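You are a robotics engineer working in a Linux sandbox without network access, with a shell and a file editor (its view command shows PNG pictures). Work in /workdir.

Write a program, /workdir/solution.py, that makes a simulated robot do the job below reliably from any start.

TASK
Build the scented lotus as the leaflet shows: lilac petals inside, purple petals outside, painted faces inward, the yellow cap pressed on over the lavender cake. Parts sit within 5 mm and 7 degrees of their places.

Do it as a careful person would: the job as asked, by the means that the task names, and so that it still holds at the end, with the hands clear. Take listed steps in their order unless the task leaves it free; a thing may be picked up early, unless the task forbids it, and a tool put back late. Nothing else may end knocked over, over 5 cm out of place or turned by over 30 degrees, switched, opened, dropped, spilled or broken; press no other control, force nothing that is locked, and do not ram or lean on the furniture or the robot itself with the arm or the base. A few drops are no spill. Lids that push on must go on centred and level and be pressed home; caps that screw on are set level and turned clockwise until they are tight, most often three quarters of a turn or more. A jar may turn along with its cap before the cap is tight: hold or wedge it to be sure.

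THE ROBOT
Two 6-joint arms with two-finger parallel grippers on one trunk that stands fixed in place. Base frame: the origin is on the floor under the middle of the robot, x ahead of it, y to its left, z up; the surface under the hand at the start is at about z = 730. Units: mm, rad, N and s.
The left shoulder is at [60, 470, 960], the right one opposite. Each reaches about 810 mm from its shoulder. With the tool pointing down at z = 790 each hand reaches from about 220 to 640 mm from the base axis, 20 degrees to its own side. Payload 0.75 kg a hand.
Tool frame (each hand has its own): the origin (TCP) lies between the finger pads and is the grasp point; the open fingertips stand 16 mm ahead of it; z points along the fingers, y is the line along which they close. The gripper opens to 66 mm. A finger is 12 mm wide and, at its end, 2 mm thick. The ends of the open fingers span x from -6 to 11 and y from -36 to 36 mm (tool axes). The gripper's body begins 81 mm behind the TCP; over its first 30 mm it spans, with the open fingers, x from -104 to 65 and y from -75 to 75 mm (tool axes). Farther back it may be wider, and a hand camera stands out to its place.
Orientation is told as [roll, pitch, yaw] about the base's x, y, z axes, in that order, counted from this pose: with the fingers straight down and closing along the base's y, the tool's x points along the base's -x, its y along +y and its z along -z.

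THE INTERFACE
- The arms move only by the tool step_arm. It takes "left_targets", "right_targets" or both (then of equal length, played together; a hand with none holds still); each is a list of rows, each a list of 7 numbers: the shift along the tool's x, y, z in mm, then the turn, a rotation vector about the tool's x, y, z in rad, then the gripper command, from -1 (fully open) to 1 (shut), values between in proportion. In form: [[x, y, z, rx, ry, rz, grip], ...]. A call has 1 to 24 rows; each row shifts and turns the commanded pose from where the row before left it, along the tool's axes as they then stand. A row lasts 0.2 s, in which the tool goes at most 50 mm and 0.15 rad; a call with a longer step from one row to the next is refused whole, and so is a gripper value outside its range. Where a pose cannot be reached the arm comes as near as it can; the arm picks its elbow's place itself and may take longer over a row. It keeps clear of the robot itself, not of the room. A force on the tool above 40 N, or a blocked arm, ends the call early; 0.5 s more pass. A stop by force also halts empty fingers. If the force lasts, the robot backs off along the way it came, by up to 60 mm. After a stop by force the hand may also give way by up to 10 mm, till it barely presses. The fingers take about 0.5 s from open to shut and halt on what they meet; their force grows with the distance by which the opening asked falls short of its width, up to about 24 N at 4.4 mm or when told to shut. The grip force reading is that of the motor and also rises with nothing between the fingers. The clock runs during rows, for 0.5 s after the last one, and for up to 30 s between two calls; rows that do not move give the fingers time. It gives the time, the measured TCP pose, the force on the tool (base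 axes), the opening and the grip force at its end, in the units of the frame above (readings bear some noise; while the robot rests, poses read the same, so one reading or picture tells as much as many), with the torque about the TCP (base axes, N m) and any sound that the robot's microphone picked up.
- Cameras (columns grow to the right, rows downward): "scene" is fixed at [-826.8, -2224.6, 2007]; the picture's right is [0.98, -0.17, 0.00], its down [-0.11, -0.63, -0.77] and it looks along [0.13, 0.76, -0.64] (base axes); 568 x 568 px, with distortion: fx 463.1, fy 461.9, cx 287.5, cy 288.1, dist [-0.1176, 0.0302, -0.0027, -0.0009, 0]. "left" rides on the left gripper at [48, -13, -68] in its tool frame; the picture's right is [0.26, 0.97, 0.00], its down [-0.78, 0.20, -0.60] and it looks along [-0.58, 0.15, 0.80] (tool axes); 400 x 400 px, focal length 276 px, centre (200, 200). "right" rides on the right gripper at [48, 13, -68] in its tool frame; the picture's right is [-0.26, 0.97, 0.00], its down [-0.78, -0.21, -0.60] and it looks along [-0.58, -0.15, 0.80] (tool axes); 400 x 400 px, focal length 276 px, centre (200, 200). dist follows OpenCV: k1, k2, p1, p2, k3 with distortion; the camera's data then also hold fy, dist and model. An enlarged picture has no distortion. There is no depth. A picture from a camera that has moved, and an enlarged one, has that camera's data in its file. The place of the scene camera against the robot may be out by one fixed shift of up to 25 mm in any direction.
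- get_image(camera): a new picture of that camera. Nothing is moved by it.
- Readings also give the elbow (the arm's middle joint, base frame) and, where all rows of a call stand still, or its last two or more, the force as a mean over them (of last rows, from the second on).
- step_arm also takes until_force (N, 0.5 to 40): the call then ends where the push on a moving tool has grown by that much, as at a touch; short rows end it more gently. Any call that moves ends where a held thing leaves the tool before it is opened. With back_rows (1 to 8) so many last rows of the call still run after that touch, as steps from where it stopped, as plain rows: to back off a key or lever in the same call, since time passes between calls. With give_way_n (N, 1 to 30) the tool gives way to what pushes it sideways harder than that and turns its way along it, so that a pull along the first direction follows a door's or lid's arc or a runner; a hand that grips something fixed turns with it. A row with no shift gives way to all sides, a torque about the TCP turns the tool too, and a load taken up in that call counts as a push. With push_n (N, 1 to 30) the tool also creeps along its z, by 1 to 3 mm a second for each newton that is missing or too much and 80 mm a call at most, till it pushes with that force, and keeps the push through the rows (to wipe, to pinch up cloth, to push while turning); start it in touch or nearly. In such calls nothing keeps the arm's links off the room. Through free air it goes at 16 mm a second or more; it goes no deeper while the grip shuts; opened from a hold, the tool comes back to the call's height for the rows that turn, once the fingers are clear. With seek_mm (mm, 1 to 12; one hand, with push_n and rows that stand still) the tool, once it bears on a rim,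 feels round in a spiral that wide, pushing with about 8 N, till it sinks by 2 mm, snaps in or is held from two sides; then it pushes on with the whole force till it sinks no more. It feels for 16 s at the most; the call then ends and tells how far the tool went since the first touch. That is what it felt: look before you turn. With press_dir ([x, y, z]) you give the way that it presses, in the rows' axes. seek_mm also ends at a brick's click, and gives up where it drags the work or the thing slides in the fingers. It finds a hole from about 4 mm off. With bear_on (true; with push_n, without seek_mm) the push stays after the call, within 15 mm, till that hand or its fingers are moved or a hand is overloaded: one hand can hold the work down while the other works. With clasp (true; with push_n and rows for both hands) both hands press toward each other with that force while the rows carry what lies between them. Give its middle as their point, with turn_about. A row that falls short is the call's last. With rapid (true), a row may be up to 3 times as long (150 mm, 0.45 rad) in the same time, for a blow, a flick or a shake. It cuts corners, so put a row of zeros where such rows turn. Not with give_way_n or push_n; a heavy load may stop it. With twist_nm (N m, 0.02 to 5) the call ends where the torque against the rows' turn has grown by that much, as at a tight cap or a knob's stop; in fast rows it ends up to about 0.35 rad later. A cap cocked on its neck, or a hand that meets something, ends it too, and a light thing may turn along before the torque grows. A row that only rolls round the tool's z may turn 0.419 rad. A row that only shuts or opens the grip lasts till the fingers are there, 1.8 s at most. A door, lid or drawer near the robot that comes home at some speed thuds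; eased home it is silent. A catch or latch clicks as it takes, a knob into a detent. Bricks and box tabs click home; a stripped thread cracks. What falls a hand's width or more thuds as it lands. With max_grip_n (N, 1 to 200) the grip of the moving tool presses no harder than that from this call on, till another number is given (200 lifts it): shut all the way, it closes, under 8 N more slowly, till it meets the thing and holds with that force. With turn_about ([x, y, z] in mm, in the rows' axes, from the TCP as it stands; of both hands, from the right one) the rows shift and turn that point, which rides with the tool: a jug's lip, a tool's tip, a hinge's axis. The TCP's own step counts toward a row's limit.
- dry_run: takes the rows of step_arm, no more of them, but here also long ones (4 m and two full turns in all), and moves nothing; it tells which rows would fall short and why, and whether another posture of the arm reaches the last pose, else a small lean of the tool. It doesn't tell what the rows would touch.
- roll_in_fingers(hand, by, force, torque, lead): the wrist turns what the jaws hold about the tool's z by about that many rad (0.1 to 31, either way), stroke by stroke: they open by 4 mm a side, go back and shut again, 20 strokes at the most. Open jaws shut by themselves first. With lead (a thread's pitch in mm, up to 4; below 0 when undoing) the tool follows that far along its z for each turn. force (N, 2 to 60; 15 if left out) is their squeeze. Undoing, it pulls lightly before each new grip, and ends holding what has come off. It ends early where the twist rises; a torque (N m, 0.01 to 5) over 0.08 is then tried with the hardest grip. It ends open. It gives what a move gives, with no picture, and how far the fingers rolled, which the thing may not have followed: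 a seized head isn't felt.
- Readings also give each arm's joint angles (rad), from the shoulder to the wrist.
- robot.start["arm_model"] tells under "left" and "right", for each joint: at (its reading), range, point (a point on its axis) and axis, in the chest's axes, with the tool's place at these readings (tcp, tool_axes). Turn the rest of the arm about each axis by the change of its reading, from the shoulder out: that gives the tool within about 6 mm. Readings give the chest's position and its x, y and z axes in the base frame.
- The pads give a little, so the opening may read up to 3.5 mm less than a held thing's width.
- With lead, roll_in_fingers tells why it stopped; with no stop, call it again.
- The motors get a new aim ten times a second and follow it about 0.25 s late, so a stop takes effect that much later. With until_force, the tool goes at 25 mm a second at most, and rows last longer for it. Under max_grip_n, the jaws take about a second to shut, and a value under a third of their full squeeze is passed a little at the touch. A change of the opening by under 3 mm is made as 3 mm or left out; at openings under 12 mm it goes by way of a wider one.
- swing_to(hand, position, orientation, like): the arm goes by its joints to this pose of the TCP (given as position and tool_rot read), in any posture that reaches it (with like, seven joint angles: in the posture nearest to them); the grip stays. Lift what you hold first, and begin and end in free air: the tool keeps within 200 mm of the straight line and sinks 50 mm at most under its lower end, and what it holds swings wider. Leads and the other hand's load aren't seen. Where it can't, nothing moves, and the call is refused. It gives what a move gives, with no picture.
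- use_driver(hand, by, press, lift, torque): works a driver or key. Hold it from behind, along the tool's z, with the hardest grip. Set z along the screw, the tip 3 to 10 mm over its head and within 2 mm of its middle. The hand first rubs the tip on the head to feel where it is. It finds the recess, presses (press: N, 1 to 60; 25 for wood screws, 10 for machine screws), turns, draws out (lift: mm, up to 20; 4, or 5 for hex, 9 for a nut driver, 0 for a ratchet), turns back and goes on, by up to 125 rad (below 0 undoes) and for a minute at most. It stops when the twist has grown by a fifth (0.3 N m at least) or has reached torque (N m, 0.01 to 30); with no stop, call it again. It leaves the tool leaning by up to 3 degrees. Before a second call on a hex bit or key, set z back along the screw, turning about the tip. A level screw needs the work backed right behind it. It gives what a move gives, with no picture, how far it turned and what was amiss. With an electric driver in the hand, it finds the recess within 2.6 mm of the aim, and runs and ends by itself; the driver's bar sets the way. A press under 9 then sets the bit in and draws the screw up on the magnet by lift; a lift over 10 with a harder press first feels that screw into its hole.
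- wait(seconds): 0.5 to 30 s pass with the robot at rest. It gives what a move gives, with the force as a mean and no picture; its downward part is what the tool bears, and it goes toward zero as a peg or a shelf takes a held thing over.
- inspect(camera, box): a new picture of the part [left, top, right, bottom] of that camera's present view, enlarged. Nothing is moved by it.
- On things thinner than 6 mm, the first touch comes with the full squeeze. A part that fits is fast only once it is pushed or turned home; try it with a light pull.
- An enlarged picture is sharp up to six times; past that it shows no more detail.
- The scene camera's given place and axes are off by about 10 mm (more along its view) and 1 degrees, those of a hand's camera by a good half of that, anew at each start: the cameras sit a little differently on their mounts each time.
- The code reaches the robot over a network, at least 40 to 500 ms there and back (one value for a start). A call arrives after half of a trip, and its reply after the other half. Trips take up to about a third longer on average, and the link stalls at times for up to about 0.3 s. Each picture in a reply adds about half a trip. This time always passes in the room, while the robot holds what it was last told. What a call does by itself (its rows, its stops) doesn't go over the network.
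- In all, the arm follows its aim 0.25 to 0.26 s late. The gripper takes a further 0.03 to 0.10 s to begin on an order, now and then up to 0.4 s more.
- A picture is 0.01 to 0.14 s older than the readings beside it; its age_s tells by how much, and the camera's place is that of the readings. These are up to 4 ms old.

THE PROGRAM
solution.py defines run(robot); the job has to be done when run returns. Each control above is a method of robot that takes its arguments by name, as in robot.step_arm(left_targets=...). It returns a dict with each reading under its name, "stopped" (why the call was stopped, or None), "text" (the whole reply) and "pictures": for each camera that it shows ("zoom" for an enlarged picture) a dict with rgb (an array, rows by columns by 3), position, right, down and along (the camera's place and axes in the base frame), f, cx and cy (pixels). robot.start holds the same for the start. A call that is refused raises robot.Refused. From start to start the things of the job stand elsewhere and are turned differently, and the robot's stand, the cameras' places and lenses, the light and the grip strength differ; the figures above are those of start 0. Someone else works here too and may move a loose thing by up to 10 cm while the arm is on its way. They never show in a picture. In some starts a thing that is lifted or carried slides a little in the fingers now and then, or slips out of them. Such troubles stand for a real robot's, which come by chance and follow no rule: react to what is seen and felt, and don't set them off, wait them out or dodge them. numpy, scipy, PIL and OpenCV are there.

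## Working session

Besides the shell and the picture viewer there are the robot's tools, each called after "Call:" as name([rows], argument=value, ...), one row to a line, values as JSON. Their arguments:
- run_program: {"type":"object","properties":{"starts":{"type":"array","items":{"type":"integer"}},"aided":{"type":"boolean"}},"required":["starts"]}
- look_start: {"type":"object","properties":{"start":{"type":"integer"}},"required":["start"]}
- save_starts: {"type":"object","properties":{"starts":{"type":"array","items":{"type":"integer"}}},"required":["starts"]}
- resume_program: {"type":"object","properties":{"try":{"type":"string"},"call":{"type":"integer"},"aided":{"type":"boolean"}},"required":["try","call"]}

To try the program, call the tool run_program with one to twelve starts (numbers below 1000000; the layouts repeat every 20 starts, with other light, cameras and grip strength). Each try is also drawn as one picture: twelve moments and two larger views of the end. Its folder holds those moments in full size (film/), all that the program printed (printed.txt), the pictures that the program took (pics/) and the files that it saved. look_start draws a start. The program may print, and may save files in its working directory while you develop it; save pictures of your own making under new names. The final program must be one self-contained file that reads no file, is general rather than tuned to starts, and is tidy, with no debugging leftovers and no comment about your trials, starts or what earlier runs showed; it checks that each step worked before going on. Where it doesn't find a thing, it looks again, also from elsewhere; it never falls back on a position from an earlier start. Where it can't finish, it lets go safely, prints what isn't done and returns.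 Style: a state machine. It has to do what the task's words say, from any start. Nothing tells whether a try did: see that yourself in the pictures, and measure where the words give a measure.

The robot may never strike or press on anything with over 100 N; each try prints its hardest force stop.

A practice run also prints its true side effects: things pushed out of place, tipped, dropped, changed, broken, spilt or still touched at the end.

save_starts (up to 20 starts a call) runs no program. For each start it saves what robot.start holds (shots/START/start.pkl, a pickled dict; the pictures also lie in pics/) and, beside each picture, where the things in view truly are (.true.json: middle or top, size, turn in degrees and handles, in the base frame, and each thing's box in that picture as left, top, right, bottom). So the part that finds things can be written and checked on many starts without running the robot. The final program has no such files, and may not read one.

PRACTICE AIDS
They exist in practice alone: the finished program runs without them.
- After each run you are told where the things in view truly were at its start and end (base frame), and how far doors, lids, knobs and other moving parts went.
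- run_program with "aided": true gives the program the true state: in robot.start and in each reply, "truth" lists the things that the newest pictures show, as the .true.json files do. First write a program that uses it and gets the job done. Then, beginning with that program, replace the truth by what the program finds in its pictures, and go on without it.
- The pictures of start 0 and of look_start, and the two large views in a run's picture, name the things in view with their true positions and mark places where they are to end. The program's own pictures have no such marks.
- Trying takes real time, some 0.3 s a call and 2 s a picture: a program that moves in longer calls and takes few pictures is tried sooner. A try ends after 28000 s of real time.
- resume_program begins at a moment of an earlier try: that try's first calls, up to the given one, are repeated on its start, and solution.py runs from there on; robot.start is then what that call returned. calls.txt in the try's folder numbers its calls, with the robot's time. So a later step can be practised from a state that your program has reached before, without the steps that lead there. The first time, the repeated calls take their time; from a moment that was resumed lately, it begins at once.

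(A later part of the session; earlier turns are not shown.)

```bash
cd /workdir && cat src/e_arm.py; sed -n 285,312p src/j_job.py
```

```text
# ------------------------------------------------------------------ motion

PAD = np.array([3.5, 0, 13.0])


class Setback(Exception):
    """A step did not work; the state machine decides what to do about it."""


def box_distances(points, boxes):
    outside = np.maximum(np.maximum(boxes[:, 0] - points[:, None], points[:, None] - boxes[:, 1]), 0)
    return np.sqrt((outside ** 2).sum(2))


def box_corners(boxes):
    picks = np.array([[i, j, k] for i in (0, 1) for j in (0, 1) for k in (0, 1)])
    return boxes[:, picks, np.arange(3)]


def apart(sides, ways, degrees):
    """The sides that lie at least so far from each of the ways already looked from."""
    return [side for side in sides if all(direction(*side[:2]) @ way < np.cos(rad(degrees)) for way in ways)]


class Arm:
    """One arm, moved in calibrated coordinates, with its friction and droop led by the command."""

    def __init__(self, cell, hand):
        self.cell, self.hand = cell, hand
        self.command = self.q
        self.grip = -1.0
        self.trim = np.zeros((2, 6))
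        self.strain = np.zeros(6)
        self.load = None
        self.tone = np.full(3, 130.0)

    @property
    def other(self):
        return self.cell.arms[HANDS[self.hand == "left"]]

    @property
    def q(self):
        return np.array(self.cell.reading[self.hand + "_joint angles"])[[0, 1, 3, 4, 5, 6]]

    @property
    def opening(self):
        return self.cell.reading[self.hand + "_grip_width"]

    @property
    def pose(self):
        return self.cell.rig.tool(self.hand, self.q)

    @property
    def camera(self):
        return self.pose @ self.cell.rig.mount(self.hand)

    @property
    def resting(self):
        """The posture in which the arm waits, high up and on its own side."""
        return self.joints_for(shift(270, -SIDE[self.hand] * 330, 1090 + 60 * (self.load is not None)) @ DOWN)

    @property
    def body(self):
        return Fingers(self.opening), self.pose

    def joints_for(self, pose):
        true = backward(self.hand, pose)
        if true is None:
            return None
        q = self.cell.rig.read_joints(self.hand, true)
        return q if (q > JOINT_MIN).all() and (q < JOINT_MAX).all() else None

    def joints_near(self, pose, pivot):
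        """Joint angles for the pose, leaned towards the shoulder about the pivot as little as the reach demands."""
        axis = unit(np.cross(Z, SHOULDER[self.hand] - pivot))
        for angle in rad(np.arange(0, 30, 0.25)):
            q = self.joints_for(about(pivot, axis * angle) @ pose)
            if q is not None and q[2] > 0.45 and (JOINT_MAX - q).min() > 0.01:
                return q
        return None

    def nearest(self, pose, pivot):
        q = self.joints_near(pose, pivot)
        if q is None:
            raise Setback(f"the {self.hand} arm cannot reach its goal")
        return self.cell.rig.tool(self.hand, q)

    def compliance(self, point):
        """How far a point that rides with the tool yields to a force, in the base's axes."""
        lever = jacobian(self.hand, self.q, apply(self.pose, point))[:3]
        return lever / STIFFNESS @ lever.T

    # ----- room

    def outline(self, q):
        """Points on the hand, the forearm and what the hand holds."""
        tool, _, origins = chain(self.hand, self.cell.rig.true_joints(self.hand, q))
        corners = box_corners(Fingers(self.opening).boxes(self.hand))
        points = np.vstack([corners.reshape(-1, 3), corners.mean(1)] + ([] if self.load is None else [self.load]))
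        forearm = np.linspace(origins[2], origins[3], 8)[:, None] + 30 * np.vstack([np.eye(3), -np.eye(3)])
        return np.vstack([apply(tool, points), forearm.reshape(-1, 3)])

    def room(self, ignore=(), opening=None, alone=False):
        """A function that tells how much free room the arm has at given joint angles."""
        points = self.cell.obstacles(ignore)
        neighbour = self.other.outline(self.other.q)[:0 if alone else None]
        slack = np.r_[np.zeros(len(points)), np.full(len(neighbour), 25.0)]
        points = np.vstack([points, neighbour])
        boxes = Fingers(self.opening if opening is None else opening).boxes(self.hand)
        corners = box_corners(boxes).reshape(-1, 3)
        carried = np.zeros((0, 3)) if self.load is None else self.load
        floor = self.cell.rig.level + self.cell.unseen - 6 + np.r_[0.1 * np.maximum(-corners[:, 2], 0), np.zeros(len(carried))]

        def at(q):
            tool, _, origins = chain(self.hand, self.cell.rig.true_joints(self.hand, q))
            local, hull = apply(inverse(tool), points), apply(tool, np.vstack([corners, carried]))
            near = np.linalg.norm(local + 60 * Z, axis=1) < 250
            gaps = [60.0, (hull[:, 2] - floor).min(), self.cell.wall - max(hull[:, 1].max(), origins[2:4, 1].max() + 35)]
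            if near.any():
                gaps.append((box_distances(local[near], boxes).min(1) - slack[near]).min())
                if len(carried):
                    gaps.append((np.linalg.norm(local[near, None] - carried, axis=2).min(1) - slack[near]).min() - 4)
            link = origins[3] - origins[2]
            share = np.clip((points - origins[2]) @ link / (link @ link), 0, 1)
            gaps.append((np.linalg.norm(points - origins[2] - share[:, None] * link, axis=1) - slack).min(initial=99) - 35)
            return min(gaps)
        return at

    # ----- rows

    def _lead(self, q):
        """How far the command must lead each joint for it to move down (first row) or up."""
        lever, upper = hand_moment(self.hand, q), np.sin(q[1] + UPPER_BEND)
        down = np.array([-2.7, -26.5 - 27 * upper, -16, -6, -4.3, -3.5]) + lever * [0, -5, 2.4, -6, -7.2, 0]
        up = np.array([2.9, 2.5 - 9 * upper, -0.5, 6, 4.5, 4]) + lever * [0, -2.5, 4, -4, -4, 0]
        return np.array([down, up]) / 1000 + self.trim

    def send(self, commands, **options):
        """Plays commanded joint angles, one a row."""
        steps = [q for a, b in zip([self.command, *commands], commands) for q in self.between(a, b, 47)]
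        poses = [forward(self.hand, q) for q in [self.command, *steps]]
        rows = [[*map(float, gap(np.eye(4), inverse(a) @ b)), self.grip] for a, b in zip(poses, poses[1:])]
        for first in range(0, len(rows), 24):
            reply = self.cell.call("step_arm", **{self.hand + "_targets": rows[first:first + 24]}, **options)
            if reply["stopped"] or any("out of reach" in key for key in reply):
                self.anchor()
                raise Setback(f"the {self.hand} arm was stopped: {reply['stopped'] or 'out of reach'}")
        self.command = commands[-1]

    def anchor(self):
        """Makes the commanded pose known by setting it to where the arm stands."""
        self.command, self.strain = self.q + self._lead(self.q).mean(0), np.zeros(6)
        pose = forward(self.hand, self.command)
        angles = Rotation.from_matrix((pose @ DOWN)[:3, :3]).as_euler("xyz")
        self.cell.call("swing_to", hand=self.hand, position=pose[:3, 3].tolist(), orientation=angles.tolist(),
                       like=np.insert(self.command, 2, 0).tolist())

    def follow(self, path, learn=False, force=NONE, point=NONE):
        """Moves through these joint angles, and ends with a point that rides with the tool pushing with a force."""
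        path = [self.q, *path]
        strain = jacobian(self.hand, path[-1], apply(forward(self.hand, path[-1]), point))[:3].T @ force / STIFFNESS
        lead, sense, commands = self.command - self.strain - path[0], np.zeros(6), []
        for i, (a, b) in enumerate(zip(path, path[1:])):
            ahead = path[min(i + 4, len(path) - 1)] - path[max(0, min(i, len(path) - 5))]
            sense = np.where(np.abs(ahead) > 0.0007, np.sign(ahead), sense)
            down, up = self._lead(b)
            lead = np.where(sense > 0, up, np.where(sense < 0, down, np.clip(lead, down, up)))
            commands += [a + lead, b + lead][i > 0:]
        commands = commands + np.linspace(self.strain, strain, len(commands) + 1)[1:]
        self.strain = strain
        self.send([*commands, commands[-1]])
        if learn:
            self.trim += 0.15 * np.array([sense < 0, sense > 0]) * np.clip(path[-1] - self.q, -0.01, 0.01)

    def between(self, a, b, step=36.0):
        """Joint angles from a to b, so close that the tool goes at most one step from each to the next."""
        poses = [forward(self.hand, q) for q in np.linspace(a, b, 7)]
        moves = np.array([gap(p, q) for p, q in zip(poses, poses[1:])])
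        count = int(6 * max(np.linalg.norm(moves[:, :3], axis=1).max(), 330 * np.linalg.norm(moves[:, 3:], axis=1).max()) / step) + 1
        return list(np.linspace(a, b, count + 1)[1:])

    def line(self, start, goal, step, pivot=None):
        """Joint angles along a straight line between two tool poses; None if part of it is out of reach.

        With a pivot (tool axes) the tool may lean about that point where the line runs out of reach."""
        move = gap(start, goal)
        count = int(max(np.linalg.norm(move[:3]), 250 * np.linalg.norm(move[3:])) / step) + 1
        poses = [nudge(start, move * k / count) for k in range(1, count + 1)]
        path = [self.joints_for(p) if pivot is None else self.joints_near(p, apply(p, pivot)) for p in poses]
        return None if any(q is None for q in path) else path

    def slide(self, goal, step=12.0, pivot=None):
        path = self.line(self.pose, goal, step, pivot)
        if path is None:
            raise Setback(f"the {self.hand} arm cannot reach along its line")
        self.follow(path)

    def settle(self, goal, point=(0, 0, 0), tolerance=(1.0, 1.0, 1.5), tries=4):
        """Nudges the tool until a point that rides with it is where the goal puts it (tolerance in tool axes)."""
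        target = self.joints_for(goal)
        if target is None:
            raise Setback(f"the {self.hand} arm cannot reach its goal")
        for _ in range(tries):
            error = inverse(goal) @ self.pose
            if (np.abs(apply(error, np.array(point)) - point) < tolerance).all() and np.abs(target - self.q).max() < 0.014:
                return
            move = np.where(np.abs(target - self.q) > 0.0012, target - self.q, 0)
            self.follow(self.between(self.q, self.q + move / 2, 8) + self.between(self.q + move / 2, self.q + move, 8), True)

    def route(self, goal):
        """A path to the goal that keeps clear of everything known, rising on the way if it must."""
        room, start = self.room(), self.q
        ends = [(self.cell.rig.tool(self.hand, q), q, room(q) - 2) for q in (start, goal)]

        def clear(q, ample):
            tool = self.cell.rig.tool(self.hand, q)
            return room(q) >= min(ample, *(free + 0.1 * np.linalg.norm(gap(tool, pose) * [1, 1, 1, 150, 150, 150]) for pose, _, free in ends))

        def raised(pose, q):
            straight = [self.joints_near(p, p[:3, 3]) for p in (lifted(pose, 70), pose @ shift(0, 0, -70), lifted(pose, 150))]
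            folded = [np.clip(q + np.array([0, -1, -0.2, 0, 1.2, 0]) * a, JOINT_MIN, JOINT_MAX) for a in (0.3, 0.6)]
            return [[]] + [[v] for v in straight + folded if v is not None] + [[v, folded[1]] for v in straight[:2] if v is not None]

        detour = [np.r_[self.resting[:5], q[5]] for q in (start, goal)]
        options = [[start, *a, *via, *b[::-1], goal] for a, via, b in product(raised(*ends[0][:2]), ([], detour), raised(*ends[1][:2]))]
        options.sort(key=lambda stops: np.abs(np.diff(stops, axis=0)).dot([3, 3, 2, 1, 1, 0.3]).sum())
        checked = {}
        for ample, stops in product((22, 11), options):
            for a, b in zip(stops, stops[1:]):
                key = ample, a.tobytes(), b.tobytes()
                if key not in checked:
                    checked[key] = all(clear(q, ample) for q in self.between(a, b, 16))
                if not checked[key]:
                    break
            else:
                return [q for a, b in zip(stops, stops[1:]) for q in self.between(a, b)]
        return None

    def go(self, goal):
        path = None if goal is None else self.route(goal)
        if path is None:
            raise Setback(f"the {self.hand} arm finds no free way")
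        self.play(path)

    def play(self, path):
        """Follows a route, starting and ending gently."""
        steps, goal = [self.q, *path], path[-1]
        self.follow([0.6 * steps[0] + 0.4 * steps[1], *path[:-1], 0.5 * (steps[-2] + goal), 0.15 * steps[-2] + 0.85 * goal, goal])

    def draw_in(self):
        """Brings a hand that stands far out to its side, where it may be in a niche, straight in without turning it."""
        outside = -SIDE[self.hand] * self.pose[1, 3] - 480
        if outside > 10:
            line = [shift(0, SIDE[self.hand] * way, 0) @ self.pose for way in np.arange(10, outside, 10)]
            self.follow([self.q, *takewhile(lambda q: q is not None, map(self.joints_for, line))])

    def lay_down(self):
        """Lowers what the hand holds to the board and lets go of it."""
        drop = apply(self.pose, self.load)[:, 2].min() - self.cell.rig.level
        room, path = self.room(), self.line(self.pose, lifted(self.pose, -drop), 6, PAD) or []
        path = list(takewhile(lambda q: room(q) > 0, path))
        if path:
            self.follow(path)
        self.set_opening(min(self.opening + 12, 66))
        self.load = None
        self.slide(self.pose @ shift(0, 0, -70), 10, PAD)

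    def set_opening(self, width):
        self.grip = float(np.clip(1 - width / 33.0, -1, 1))
        self.send([self.command] * 4)

    def shut(self, force):
        self.grip = 1.0
        self.send([self.command] * (4 if force > 100 else 9), max_grip_n=force)

    def relax(self):
        """Takes the push off the joints, leaving the tool where it is."""
        start, self.strain = self.command, np.zeros(6)
        self.send(list(np.linspace(start, self.q + self._lead(self.q).mean(0), 4)[1:]))

    # ----- looking

    def view_joints(self, target, azimuth, elevation, distance, room, pixel=(200, 115)):
        """The easiest free posture in which the camera sees the target from the given side."""
        sight = -direction(azimuth, elevation)
        mount = self.cell.rig.mount(self.hand)
        aimed = rotation(swing(mount[:3, :3] @ unit(np.array([pixel[0] - 200, pixel[1] - 200, 276.0])), sight))
        options = []
        for roll in np.arange(0, 2 * np.pi, 0.2):
            R = rotation(sight * roll) @ aimed
            q = self.joints_for(frame(R, target - sight * distance - R @ mount[:3, 3]))
            if q is not None and q[2] > 0.5 and q[4] > 0.35:
                options.append((0.5 * abs(q[3]) + 0.25 * np.abs(q - self.q).sum() + 2 * R[2, 2], q))
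        return next((q for _, q in sorted(options, key=lambda o: o[0]) if room(q) > 25), None)

    def taking_in(self, pose, point):
        """The tool pose, shifted as far as it takes for the camera to have the point well inside its picture."""
        for aside in range(0, 49, 6):
            shifted = self.nearest(pose @ shift(aside, 0, 0), apply(pose, PAD + aside * X))
            local = apply(inverse(shifted @ self.cell.rig.mount(self.hand)), point)
            if local[1] / local[2] > -0.48:
                break
        return shifted

    def vantages(self, points, hidden, elevations, distances, normal=None):
        """Sides (azimuth, elevation, distance) from which the points, or a face with this normal, show best."""
        def blindness(side):
            way = direction(*side[:2])
            return hidden(points, middle + side[2] * way).mean() + (0 if normal is None else (1 - abs(way @ normal)) ** 1.5)

        middle = points.mean(0)
        towards = heading(SHOULDER[self.hand] - middle)
        sides = [(towards + rad(a), rad(e), d) for d in distances for e in elevations for a in (0, 35, -35, 70, -70, 105, -105, 140, -140)]
        return sorted(sides, key=lambda side: round(8 * blindness(side)))

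    def face(self, target, sides):
        """Goes to the first of the sides that can be had and tells the direction from the target to the camera."""
        room = self.room()
        for side in sides:
            q = self.view_joints(target, *side, room)
            if q is not None and self.route(q) is not None:
                self.go(q)
                return direction(*side[:2])
        return None

    def view(self, picture, q=None, opening=None):
        tool = self.cell.rig.tool(self.hand, self.q if q is None else q)
        view = View(picture, tool @ self.cell.rig.mount(self.hand), self.tone)
        fingers = Fingers(self.opening if opening is None else opening)
        for side in (1, -1):
            view.cover(apply(tool, np.vstack([fingers.corners(side, 0), fingers.corners(side, 62)])), int(1 + view.f / 140))
        return view

    def look(self):
        return self.view(self.cell.robot.get_image(camera=self.hand)["pictures"][self.hand])

    def zoom(self, points, margin=12):
        """An enlarged view of the points."""
        local = apply(inverse(self.camera), points)
        pixels = np.clip(local[:, :2] / np.maximum(local[:, 2:], 1) * 276 + 200, 0, 400)
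        size = int(np.clip(np.ptp(pixels, axis=0).max() + 2 * margin, 67, 400))
        corner = np.clip((pixels.min(0) + pixels.max(0) - size) / 2, 0, 400 - size).astype(int)
        box = [*corner.tolist(), *(corner + size).tolist()]
        return self.view(self.cell.robot.inspect(camera=self.hand, box=box)["pictures"]["zoom"])


            raise Setback(f"the {model.name} is not where it was")
        part.place, part.seat = squared(model, fit.pose), None
        if model is CAKE and part.place[2, 2] < 0:
            part.place = part.place @ about(model.middle, np.pi * Y)
        log("examined", apply(part.place, model.middle), part.place[:3, 2], middle)
        if is_home(model, inverse(self.goal.target) @ part.place) and self.count(self.examine) % 2 == 0:
            part.place, part.seat = None, self.goal.seat
            return self.check
        return self.plan

    # ----- turning the base

    def turn_base(self):
        cell = self.cell
        handles = [k for k in range(1, 10, 2) if not cell.is_taken(PETAL_SEATS[k], cell.riders())]
        strokes = base_strokes(cell, handles, self.home[:3, 3], self.turn_left, self.axle)
        if not strokes:
            return self.plan
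        stroke, arm = strokes[0], self.engage(strokes[0].arm, SOCKET_OPENING)
        log("stroke", arm.hand, stroke.grip[:3, 2], stroke.grip[:3, 0], stroke.cost)
        arm.go(arm.joints_for(cell.base @ stroke.grip @ shift(0, 0, -40)))
        planned = cell.base
        seen = sight_base(cell, [arm.look()])
        arm.slide(seen @ stroke.grip, 8)
        arm.settle(seen @ stroke.grip, PAD, (1.5, 2.5, 2.5))
        cell.base_lost = True
        arm.shut(200)
        width = arm.opening
```

```bash
cd /workdir && cat src/c_parts.py src/x_dbg.py; cat tmp/drop2.py; cat tmp/sub.py; cat tmp/lib.py
```

```text
# ------------------------------------------------- shapes of hand and parts

OUT, IN, UP, UNDER, MOUTH = (1, 0), (-1, 0), (0, 1), (0, -1), (-0.6, 0.8)


def box_side(out, half, z):
    """The two ends of a rectangle's side that faces the given way."""
    return [np.r_[(out + k * np.cross(Z, out))[:2] * half, z] for k in (-1, 1)]


class Fingers:
    """The fingers at a given opening, in the tool frame."""

    def __init__(self, opening):
        self.opening = opening

    def corners(self, side, back):
        """The cross-section of one finger so far behind its tip."""
        return np.array([[x, side * (self.opening / 2 + y), 16 - back]
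                         for x in (-1.52 - 0.35 * back, 8.37 + 0.19 * back) for y in (0.093 * back, 1.56 + 0.45 * back)])

    def edges(self, eye):
        rows = []
        for side in (1, -1):
            tip, root = self.corners(side, 0), self.corners(side, 34)
            rows += [segment(tip[3], root[3], 20, bright=side * Y + Z), segment(tip[0], root[0], 16, bright=-side * Y),
                     segment(tip[0], tip[2], 6, bright=Z), segment(tip[2], tip[3], 2, bright=Z, trim=0.4)]
        return np.vstack(rows)

    def boxes(self, hand):
        """Boxes that enclose fingers, rail, body, bracket, camera and wrist: low and high corners."""
        y = MOUNT[hand][1, 3]
        boxes = [([-32, -75, -102], [25, 75, -76]), ([-40, -38, -175], [35, 38, -95]),
                 ([-111, -24, -140], [-35, 24, -90]), ([30, y - 15, -100], [66, y + 15, -56]),
                 ([-35, -42, -232], [35, 42, -175])]
        for side in (1, -1):
            for near, far in ((0, 4), (4, 9), (9, 15), (15, 22), (22, 32), (32, 45), (45, 60), (60, 92)):
                corners = np.vstack([self.corners(side, near), self.corners(side, min(far, 64))])
                bulge = 10 * X * (far > 50)
                boxes.append((np.r_[corners.min(0)[:2], 16 - far] - bulge / 2, corners.max(0) + bulge))
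        return np.array(boxes, float)

    def covers(self, points, eye):
        boxes = [(low, high) for low, high in self.boxes("left") if low[0] < 0]
        return np.any([behind_box(points, eye, np.eye(4), low, high) for low, high in boxes], 0)


class Base:
    """The lotus base: origin in the middle of its underside, x towards an inner socket."""

    RADIUS, FLOOR, RING_TOP = 92.0, 24.7, 34.6
    HALF_SOCKET = np.array([5.87, 14.89])

    def __init__(self):
        self.sockets = [turn(Z, rad(36 * k)) @ (shift(76.95, 0, 46.42) @ turn(Y, rad(32)) if k % 2 else
                                                shift(41.81, 0, 49.0) @ turn(Y, rad(12))) for k in range(10)]
        bevel, mouth = (0.7, 0.7), (-0.8, 0.6)
        self.all_edges = np.vstack([moved(s, self._socket_edges(s)) for s in self.sockets] + [
            circle(25.28, self.RING_TOP, UP, OUT, bright=IN), circle(23.27, self.RING_TOP, UP, mouth, bright=OUT),
            circle(21.29, self.RING_TOP - 2.14, mouth, mouth, bright=OUT), circle(25.54, self.FLOOR, OUT, UP, CREASE, OUT),
            circle(self.RADIUS, 4.5, OUT, OUT, count=140), circle(self.RADIUS, 19.34, OUT, bevel, count=140),
            circle(88.18, self.FLOOR, UP, bevel, count=140)])
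        block = np.array([[x, y, z] for x in (-6, 6) for y in (-15, -5, 5, 15) for z in (0, -10, -20)])
        self.socket_points = [apply(s, block) for s in self.sockets]
        self.disc_points = np.vstack([circle(r, z, UP, UP, count=int(r * 0.6))[:, :3] for r, z in (
            (92, 8), (90, 22), (78, self.FLOOR), (66, self.FLOOR), (54, self.FLOOR), (24, self.RING_TOP))])

    def _socket_edges(self, socket):
        def down_to_floor(point):
            return point - Z * (apply(socket, point)[2] - self.FLOOR) / socket[2, 2]

        rows = []
        for out in (X, -X, Y, -Y):
            along, count = np.cross(Z, out), 8 if out[0] else 3
            chamfer = 0.47 * Z - 0.88 * out
            wall = box_side(out, self.HALF_SOCKET, -4)
            feet = [down_to_floor(p) for p in wall]
            rows += [segment(*box_side(out, [5.52, 14.44], 0), count, (Z, out), bright=-out, trim=1.8),
                     segment(*box_side(out, [3.79, 12.81], 0), count, (Z, chamfer), bright=out),
                     segment(*box_side(out, [2.31, 11.25], -2.05), count, (chamfer, chamfer), SUNKEN, out),
                     segment(*feet, count, (out, socket[2, :3]), CREASE)]
            if out[0]:
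                rows += [segment(wall[0], feet[0], 7, (out, -along)), segment(wall[1], feet[1], 7, (out, along))]
        return np.vstack(rows)

    def hides(self, points, eye, skip=0.3):
        half = self.HALF_SOCKET - 0.3
        return np.any([behind_box(points, eye, s, np.r_[-half, -45], np.r_[half, -0.3], skip) for s in self.sockets], 0)

    def covers(self, points, eye):
        return self.hides(points, eye, 0.0) | behind_cylinder(points, eye, 25.3, 0, self.RING_TOP)

    def edges(self, eye):
        edges = facing(self.all_edges, eye)
        return edges[~self.hides(edges[:, :3], eye, np.where(edges[:, 15] == SUNKEN, 6.0, 0.3))]


class Petal:
    """A flat petal: origin at the end of its foot, z along it, the painted face towards -x."""

    FOOT, HALF_THICK = 24.0, 2.0

    def __init__(self, name, length, half_widths):
        self.name, self.length, self.middle = name, length, length / 2 * Z
        self.heights = np.r_[0, 1.2, np.linspace(self.FOOT, length, len(half_widths))]
        self.widths = np.r_[9.8, 11, half_widths]
        self.waist = self.heights[self.widths.argmax()]
        side = np.c_[0 * self.widths, self.widths, self.heights]
        ring = np.vstack([side, side[::-1] * [1, -1, 1], side[:1]])
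        rows = []
        for a, b in zip(ring, ring[1:]):
            out, size = unit(np.cross(b - a, X)), np.linalg.norm(b - a)
            if size > 3:
                count = int(size / (1.2 if max(a[2], b[2]) <= self.FOOT else 3))
                rows += [segment(a + face, b + face, count, (unit(face), out), trim=0.3) for face in (2 * X, -2 * X)]
        rows += [segment(p - 2 * X, p + 2 * X, 6, (Y * np.sign(p[1]), -Z), trim=0.5) for p in ring[[1, -3]]]
        self.all_edges = np.vstack(rows)
        self.points = np.array([[0, k * self.half_width(z), z] for z in np.linspace(0, length, 16) for k in (-1, -0.5, 0, 0.5, 1)])

    def half_width(self, z):
        return np.interp(z, self.heights, self.widths, -9, -9)

    def hides(self, points, eye, margin=0.0):
        way = eye - points
        across = np.where(np.abs(way[:, :1]) < 1e-6, 1e-6, way[:, :1])
        limits = np.clip((np.array([-1, 1]) * (self.HALF_THICK + margin) - points[:, :1]) / across, 0, 1)
        probes = points + np.linspace(limits[:, :1], limits[:, 1:], 9) * way
        return (np.abs(probes[..., 1]) < self.half_width(probes[..., 2]) + margin).any(0) & (np.ptp(limits, axis=1) > 0)

    def covers(self, points, eye):
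        return self.hides(points, eye, 1.0)

    def edges(self, eye):
        sight = unit(eye - self.all_edges[:, :3])
        edges = self.all_edges[np.maximum((self.all_edges[:, 9:12] * sight).sum(1), (self.all_edges[:, 12:15] * sight).sum(1)) > 0.01]
        return edges[~self.hides(edges[:, :3], eye, -0.25)]


class Holder:
    """A block on the board with a slot for a petal's foot: origin on the board, the slot along y."""

    HALF, TOP = np.array([8.3, 17.9]), 20.0
    SEAT = shift(0, 0, 4)

    def __init__(self):
        rows = []
        for out in (X, -X, Y, -Y):
            along, count = np.cross(Z, out), 12 if out[0] else 9
            top, feet, mouth = (box_side(out, *level) for level in ((self.HALF, self.TOP), (self.HALF, 0), ([3.7, 13.2], self.TOP)))
            rows += [segment(*top, count, (Z, out)), segment(*feet, count, (out, Z), CREASE), segment(*mouth, count, (Z, Z), bright=out)]
            if out[0]:
                rows += [segment(top[0], feet[0], 6, (out, -along)), segment(top[1], feet[1], 6, (out, along))]
        self.all_edges = np.vstack(rows)
        self.points = np.array([[x, y, z] for x in (-8, 8) for y in (-18, -6, 6, 18) for z in (8, self.TOP)])

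    def covers(self, points, eye):
        return behind_box(points, eye, np.eye(4), np.r_[-self.HALF, 0], np.r_[self.HALF, self.TOP])

    def edges(self, eye):
        return facing(self.all_edges, eye)


class Stand:
    """A petal that leans by a given angle in its holder, in the holder's frame."""

    def __init__(self, petal, lean):
        self.petal, self.seat = petal, about(12 * Z, lean * Y) @ Holder.SEAT

    def edges(self, eye):
        back = inverse(self.seat)
        block, leaf = HOLDER.edges(eye), moved(self.seat, self.petal.edges(apply(back, eye)))
        return np.vstack([block[~self.petal.covers(apply(back, block[:, :3]), apply(back, eye))], leaf[leaf[:, 2] > Holder.TOP]])


class Round:
    """A round part: origin in the middle of its underside. The wall is given as (radius, height)."""

    def __init__(self, name, wall, rims):
        self.name, self.rims = name, np.vstack(rims)
        wall = np.array(wall, float)
        self.radius, self.length = wall.max(0)
        self.middle = self.length / 2 * Z
        normals = unit(np.gradient(wall, axis=0))[:, ::-1] * [1, -1]
        out = circle(1, 0, NONE[:2], NONE[:2], count=48)[:, :3]
        self.skin = np.concatenate([m[:, :1, None] * out + m[:, 1:, None] * Z for m in (wall, normals)], 2)
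        self.points = self.skin[np.linspace(0, len(wall) - 1, 3).astype(int), ::4, :3].reshape(-1, 3)

    def covers(self, points, eye):
        return behind_cylinder(points, eye, self.radius + 0.7, -0.7, self.length + 0.7)

    def edges(self, eye):
        front = (self.skin[..., 3:] * (eye - self.skin[..., :3])).sum(2, keepdims=True)
        field = np.concatenate([self.skin, front], 2)
        contour = []
        for a, b in ((field, np.roll(field, 1, 1)), (field[1:], field[:-1])):
            crossing = a[..., 6] * b[..., 6] < 0
            a, b = a[crossing], b[crossing]
            contour.append(a + (b - a) * a[:, 6:] / (a[:, 6:] - b[:, 6:]))
        contour = np.vstack(contour)
        tangents = unit(np.cross(contour[:, 3:6], eye - contour[:, :3]))
        return np.vstack([facing(self.rims, eye), np.c_[contour[:, :3], tangents, np.zeros((len(contour), 10))]])


def straight_wall(radius, top):
    return [(radius, z) for z in np.arange(1, top, 1.5)] + [(radius, top)]


BASE, HOLDER = Base(), Holder()
CUP = Round("scent cup", straight_wall(21, 19.5) + [(19.2, 20.5), (19.2, 23), (19.2, 25.2), (17.5, 26)], [
    circle(16.1, 24.85, MOUTH, MOUTH, count=60), circle(17.05, 26, UP, UP, count=60), circle(19.1, 25.4, UP, OUT, count=60),
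    circle(19.1, 20.4, OUT, OUT, bright=UP), circle(21, 19.55, OUT, OUT, bright=UP, count=60), circle(21, 1.5, OUT, UNDER, count=60),
    circle(19.4, 0, UNDER, UNDER, count=60)])
CAKE = Round("lavender cake", straight_wall(15, 28) + [(13.6, 30)], [
    circle(13.6, 30, UP, UP), circle(15, 28, OUT, OUT), circle(15, 1.8, OUT, OUT, count=60), circle(13.6, 0, UNDER, UNDER)])
CAP = Round("yellow cap", straight_wall(23.5, 17) + [(23.5 * np.cos(a) ** 1.1, 18 + 12 * np.sin(a) ** 1.1) for a in np.linspace(0, 1.45, 14)], [
    circle(23.5, 0.5, OUT, UNDER, count=80), circle(20.5, 0, UNDER, UNDER, bright=OUT), circle(23.5, 18, OUT, OUT, bright=UP, count=60)])
LILAC = Petal("lilac petal", 134.0, [11, 13, 15.4, 17.5, 19.6, 20.4, 20.7, 19.9, 18.2, 15.5, 11.3, 6.8, 0.8])
PURPLE = Petal("purple petal", 164.0, [11, 15.6, 20, 23, 24.8, 26.1, 26.1, 24.9, 22.4, 18.8, 14, 8.5, 0.8])


import pickle as _pk, time as _tm
class Recorder:
    def __init__(s,r): s.r=r; s.start=r.start; s.Refused=r.Refused; s.log=[('start',{},s.strip(r.start))]
    def strip(s,x):
        x=dict(x)
        if 'pictures' in x: x['pictures']={k:{a:b for a,b in v.items() if a!='rgb'} for k,v in x['pictures'].items()}
        return x
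    def __getattr__(s,n):
        def f(**k):
            try: x=getattr(s.r,n)(**k)
            except s.Refused as e: s.log.append((n,k,{'refused':str(e)})); raise
            s.log.append((n,k,s.strip(x))); return x
        return f
np.set_printoptions(precision=1,suppress=True,linewidth=200)
LINES=[]; SNAP={}; G={}
def _f(x):
    if isinstance(x,(float,np.floating)): return f'{x:.2f}'
    if isinstance(x,tuple): return '('+' '.join(map(_f,x))+')'
    return str(x)
def log(*a):
    rec,job=G['rec'],G['job']; n=len(rec.log)-1
    if a[0]=='STATE':
        keep={k:v for k,v in job.__dict__.items() if k not in('shots','calibrate')}; r=job.cell.robot; rd=job.cell.reading; job.cell.robot=None; job.cell.reading=rec.strip(rd)
        SNAP[n,a[1]]=_pk.dumps(_plain(keep)); job.cell.robot=r; job.cell.reading=rd
        a=('==',a[1],job.part.model.name if job.part else '',f"t={job.cell.reading['time']:.0f}")
    LINES.append(f'{n} '+' '.join(map(_f,a)))
_MODELS={m.name:m for m in (CUP,CAKE,CAP,LILAC,PURPLE)}; _MODELS.update(Base=BASE,Holder=HOLDER)
def _plain(x,memo=None):
    memo={} if memo is None else memo
    if isinstance(x,(Petal,Round)): return ('@model',x.name)
    if x is BASE or x is HOLDER: return ('@model',type(x).__name__)
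    if isinstance(x,Counter): return x
    if isinstance(x,dict): return {_plain(k,memo):_plain(v,memo) for k,v in x.items()}
    if isinstance(x,(list,tuple)): return type(x)(_plain(v,memo) for v in x)
    if type(x).__name__ in ('Cell','Arm','Rig','Part','Grasp','Stroke','Goal'):
        if id(x) in memo: return ('@ref',memo[id(x)])
        k=memo[id(x)]=len(memo); return ('@obj',type(x).__name__,k,_plain(x.__dict__,memo))
    return x
def _alive(x,memo):
    if isinstance(x,tuple) and x and isinstance(x[0],str):
        if x[0]=='@model': return _MODELS[x[1]]
        if x[0]=='@ref': return memo[x[1]]
        if x[0]=='@obj':
            o=memo[x[2]]=object.__new__(globals()[x[1]]); o.__dict__.update(_alive(x[3],memo)); return o
    if isinstance(x,Counter): return x
    if isinstance(x,dict): return {_alive(k,memo):_alive(v,memo) for k,v in x.items()}
    if isinstance(x,(list,tuple)): return type(x)(_alive(v,memo) for v in x)
    return x
PULL=False; RESUME=None
MOVES=[]
_follow=Arm.follow
def _logged(a,path,*x,**k):
    q0,c0,s0=a.q,a.command,a.strain; _follow(a,path,*x,**k)
    MOVES.append(dict(n=len(G['rec'].log)-1,hand=a.hand,q0=q0,c0=c0,s0=s0,path=np.array(path),c1=a.command,q1=a.q,s1=a.strain,state=list(SNAP)[-1][1],trim=a.trim.copy(),load=a.load is not None))
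Arm.follow=_logged
def run(robot):
    rec=Recorder(robot); job=Job(rec); G.update(rec=rec,job=job)
    try:
        if RESUME:
            import base64,zlib
            job.__dict__.update(_alive(_pk.loads(zlib.decompress(base64.b64decode(RESUME[1]))),{})); job.cell.robot=rec; job.shots=[]
            job.calibrate=getattr(job,RESUME[0])
        job.run()
    except Exception:
        import traceback; traceback.print_exc(); LINES.append(traceback.format_exc())
    finally:
        _pk.dump(rec.log,open('log.pkl','wb')); _pk.dump(MOVES,open('moves.pkl','wb')); _pk.dump(SNAP,open('snap.pkl','wb')); open('trace.txt','w').write('\n'.join(LINES)+'\n')
        print('last:',LINES[-1][-200:],'built',len(job.cell.built()))
_carry=Job.carry
def _rng(self): return np.random.default_rng(int(abs(self.cell.robot.start['left_position'][0]*1000+self.cell.robot.start['right_position'][1]*77)))
def carry(self):
    f=_rng(self).uniform(0.1,1.0,2)[1]
    if not G.get('dropped'):
        G['dropped']=self.part; arm=self.arm=self.grasp.arm; self.rest(arm.other)
        path=arm.route(arm.joints_for(self.hover())); arm.follow(path[:max(2,int(f*len(path)))])
        log('DROP',self.part.model.name,f,(arm.pose@self.held)[:3,3]); print('DROP',self.part.model.name,round(f,2),(arm.pose@self.held)[:3,3].round())
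        arm.set_opening(arm.opening+14); arm.shut(20); arm.anchor()
        raise Setback('dropped on purpose')
    return _carry(self)
Job.carry=carry
_choose=Job.choose
def choose(self):
    P=self.cell.parts
    if P[0].model is CUP and not self.cell.missing():
        P[:]=(P[3:] if _rng(self).uniform()<0.5 else P[8:]+P[3:8])+P[:3]
    if G.get('dropped') and DONE(self): return self.stop
    return _choose(self)
Job.choose=choose
def stop(self):
    for a in self.cell.arms.values(): self.rest(a)
    self.cell.robot.get_image(camera='scene')
Job.stop=stop
def sub(f,*pairs):
    f='/workdir/src/'+f; s=open(f).read()
    for a,b in pairs:
        assert s.count(a)==1,(f,a,s.count(a))
        s=s.replace(a,b)
    open(f,'w').write(s)
def cut(f,start,end,new):
    f='/workdir/src/'+f; s=open(f).read(); assert s.count(start)==1,(start,s.count(start)); a=s.index(start); b=s.index(end,a+1) if end else len(s)
    open(f,'w').write(s[:a]+new+s[b:])
import pickle,sys,glob,json,os
sys.path.insert(0,'/workdir/tmp')
from mont import mont
for n in sorted(glob.glob('/workdir/src/[a-w]_*.py')): exec(compile(open(n).read(),n,'exec'))
np.set_printoptions(precision=2,suppress=True,linewidth=200)
def load(run):
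    L=pickle.load(open(f'/workdir/runs/{run}/log.pkl','rb'))
    F=sorted([f for f in glob.glob(f'/workdir/runs/{run}/pics/*.png') if not os.path.basename(f).startswith('000_')],key=lambda f:int(os.path.basename(f).split('_')[0])); k=0
    for i,(n,a,r) in enumerate(L):
        for cam,P in r.get('pictures',{}).items():
            if i==0: P['file']=f'/workdir/runs/{run}/pics/000_{cam}.png'
            elif k<len(F): P['file']=F[k]; k+=1
    return L
def pic(run,L,i,cam=None):
    P=L[i][2]['pictures']; cam=cam or list(P)[0]; P=dict(P[cam])
    P['rgb']=cv2.imread(P['file'])[...,::-1].copy(); return P
def draw(view,items,z=2,gain=1.3):
    im=cv2.resize(np.clip(view.rgb*gain,0,255).astype(np.uint8),None,fx=z,fy=z,interpolation=cv2.INTER_CUBIC)
    for k,(model,pose) in enumerate(items):
        P=apply(pose,model if isinstance(model,np.ndarray) else model.edges(apply(inverse(pose),view.eye))[:,:3])
        for u in (view.project(P)+.5)*z-.5:
            if abs(u).max()<5000: cv2.circle(im,tuple((u*16).astype(int)),20,[(255,0,0),(0,255,255),(255,255,0)][k%3],-1,cv2.LINE_AA,4)
    return im
class FakeRobot:
    class Refused(Exception): pass
    def __init__(s,start): s.start=start
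def truths(s):
    out={}
    for f in glob.glob(f'/workdir/shots/{s}/pics/*.true.json'):
        d=json.load(open(f)); d=d if isinstance(d,list) else d.get('things',d)
        for x in d: out[(x['name'],tuple(x.get('centre',x.get('top',()))))]=x
    return list(out.values())
def reading_at(L,i):
    while 'left_position' not in L[i][2]: i-=1
    return L[i][2]
def cell_at(L,rig,i):
    c=Cell(FakeRobot(reading_at(L,i))); c.rig.__dict__.update(rig); return c
def idx(L,num):
    return [i for i,(n,a,r) in enumerate(L) if i and any(int(os.path.basename(P['file']).split('_')[0])==num for P in r.get('pictures',{}).values())][0]
def view_at(run,L,rig,i):
    c=cell_at(L,rig,i); a=c.arms[L[i][1]['camera']]; return a,a.view(pic(run,L,i))
def p6(T): return np.r_[T[:3,3],rotation_vector(T[:3,:3])*57.3]
def texts(run,a,b):
    L=load(run); base={'stopped','text','time','pictures','chest position','chest axes','taken','truth'}
    for i in range(a,min(b,len(L))):
        r=L[i][2]; x={k:v for k,v in r.items() if k not in base and not k.startswith(('left','right')) and 'times;' not in k}
        extra=[l for l in r.get('text','').split('\n') if not l.startswith(('left','right','time','chest','taken')) and 'nlarged' not in l]
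        if x or r.get('stopped') or extra: print(i,L[i][0],r.get('stopped'),x,extra)
def show(run,nums,out='tmp/m.png',cols=4,size=400):
    F=[f for n in nums for f in sorted(glob.glob(f'/workdir/runs/{run}/pics/{n:03d}_*.png'))]
    mont(F,out,cols,size,[os.path.basename(f) for f in F])
def show(run,nums,out='tmp/m.png',cols=4,size=400):
    L=load(run); F=[(n,P['file']) for n in nums for P in L[n][2].get('pictures',{}).values()]
    mont([f for _,f in F],out,cols,size,[str(n) for n,_ in F])
exec(open('/workdir/src/x_dbg.py').read().split('PULL=False')[0].replace('def log(','def _log(').replace('precision=1','precision=2'))
def log(*a):
    if VERB: print(*map(_f,a))
VERB=False
def job_at(run,i,L=None):
    S=pickle.load(open(f'/workdir/runs/{run}/snap.pkl','rb')); k=[k for k in S if k[0]<i][-1]
    j=object.__new__(Job); j.__dict__.update(_alive(pickle.loads(S[k]),{})); j.cell.reading=reading_at(L or load(run),i); return j
def job_view(run,L,j,i): return j.cell.arms[L[i][1]['camera']].view(pic(run,L,i))
def survey_views(run):
    L=load(run); S=pickle.load(open(f'/workdir/runs/{run}/snap.pkl','rb')); K=list(S); b=K[2][0] if len(K)>2 else len(L)-1
    j=job_at(run,K[1][0]+1,L); vs=[]
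    for i in range(1,b+1):
        if L[i][0]=='get_image': j.cell.reading=reading_at(L,i); vs.append(job_view(run,L,j,i))
    T={}
    for i in range(b+1):
        for t in L[i][2].get('truth',[]): T[t['name'],tuple(np.round(np.array(t['centre'])/8))]=t
    return j,vs,list(T.values())
```

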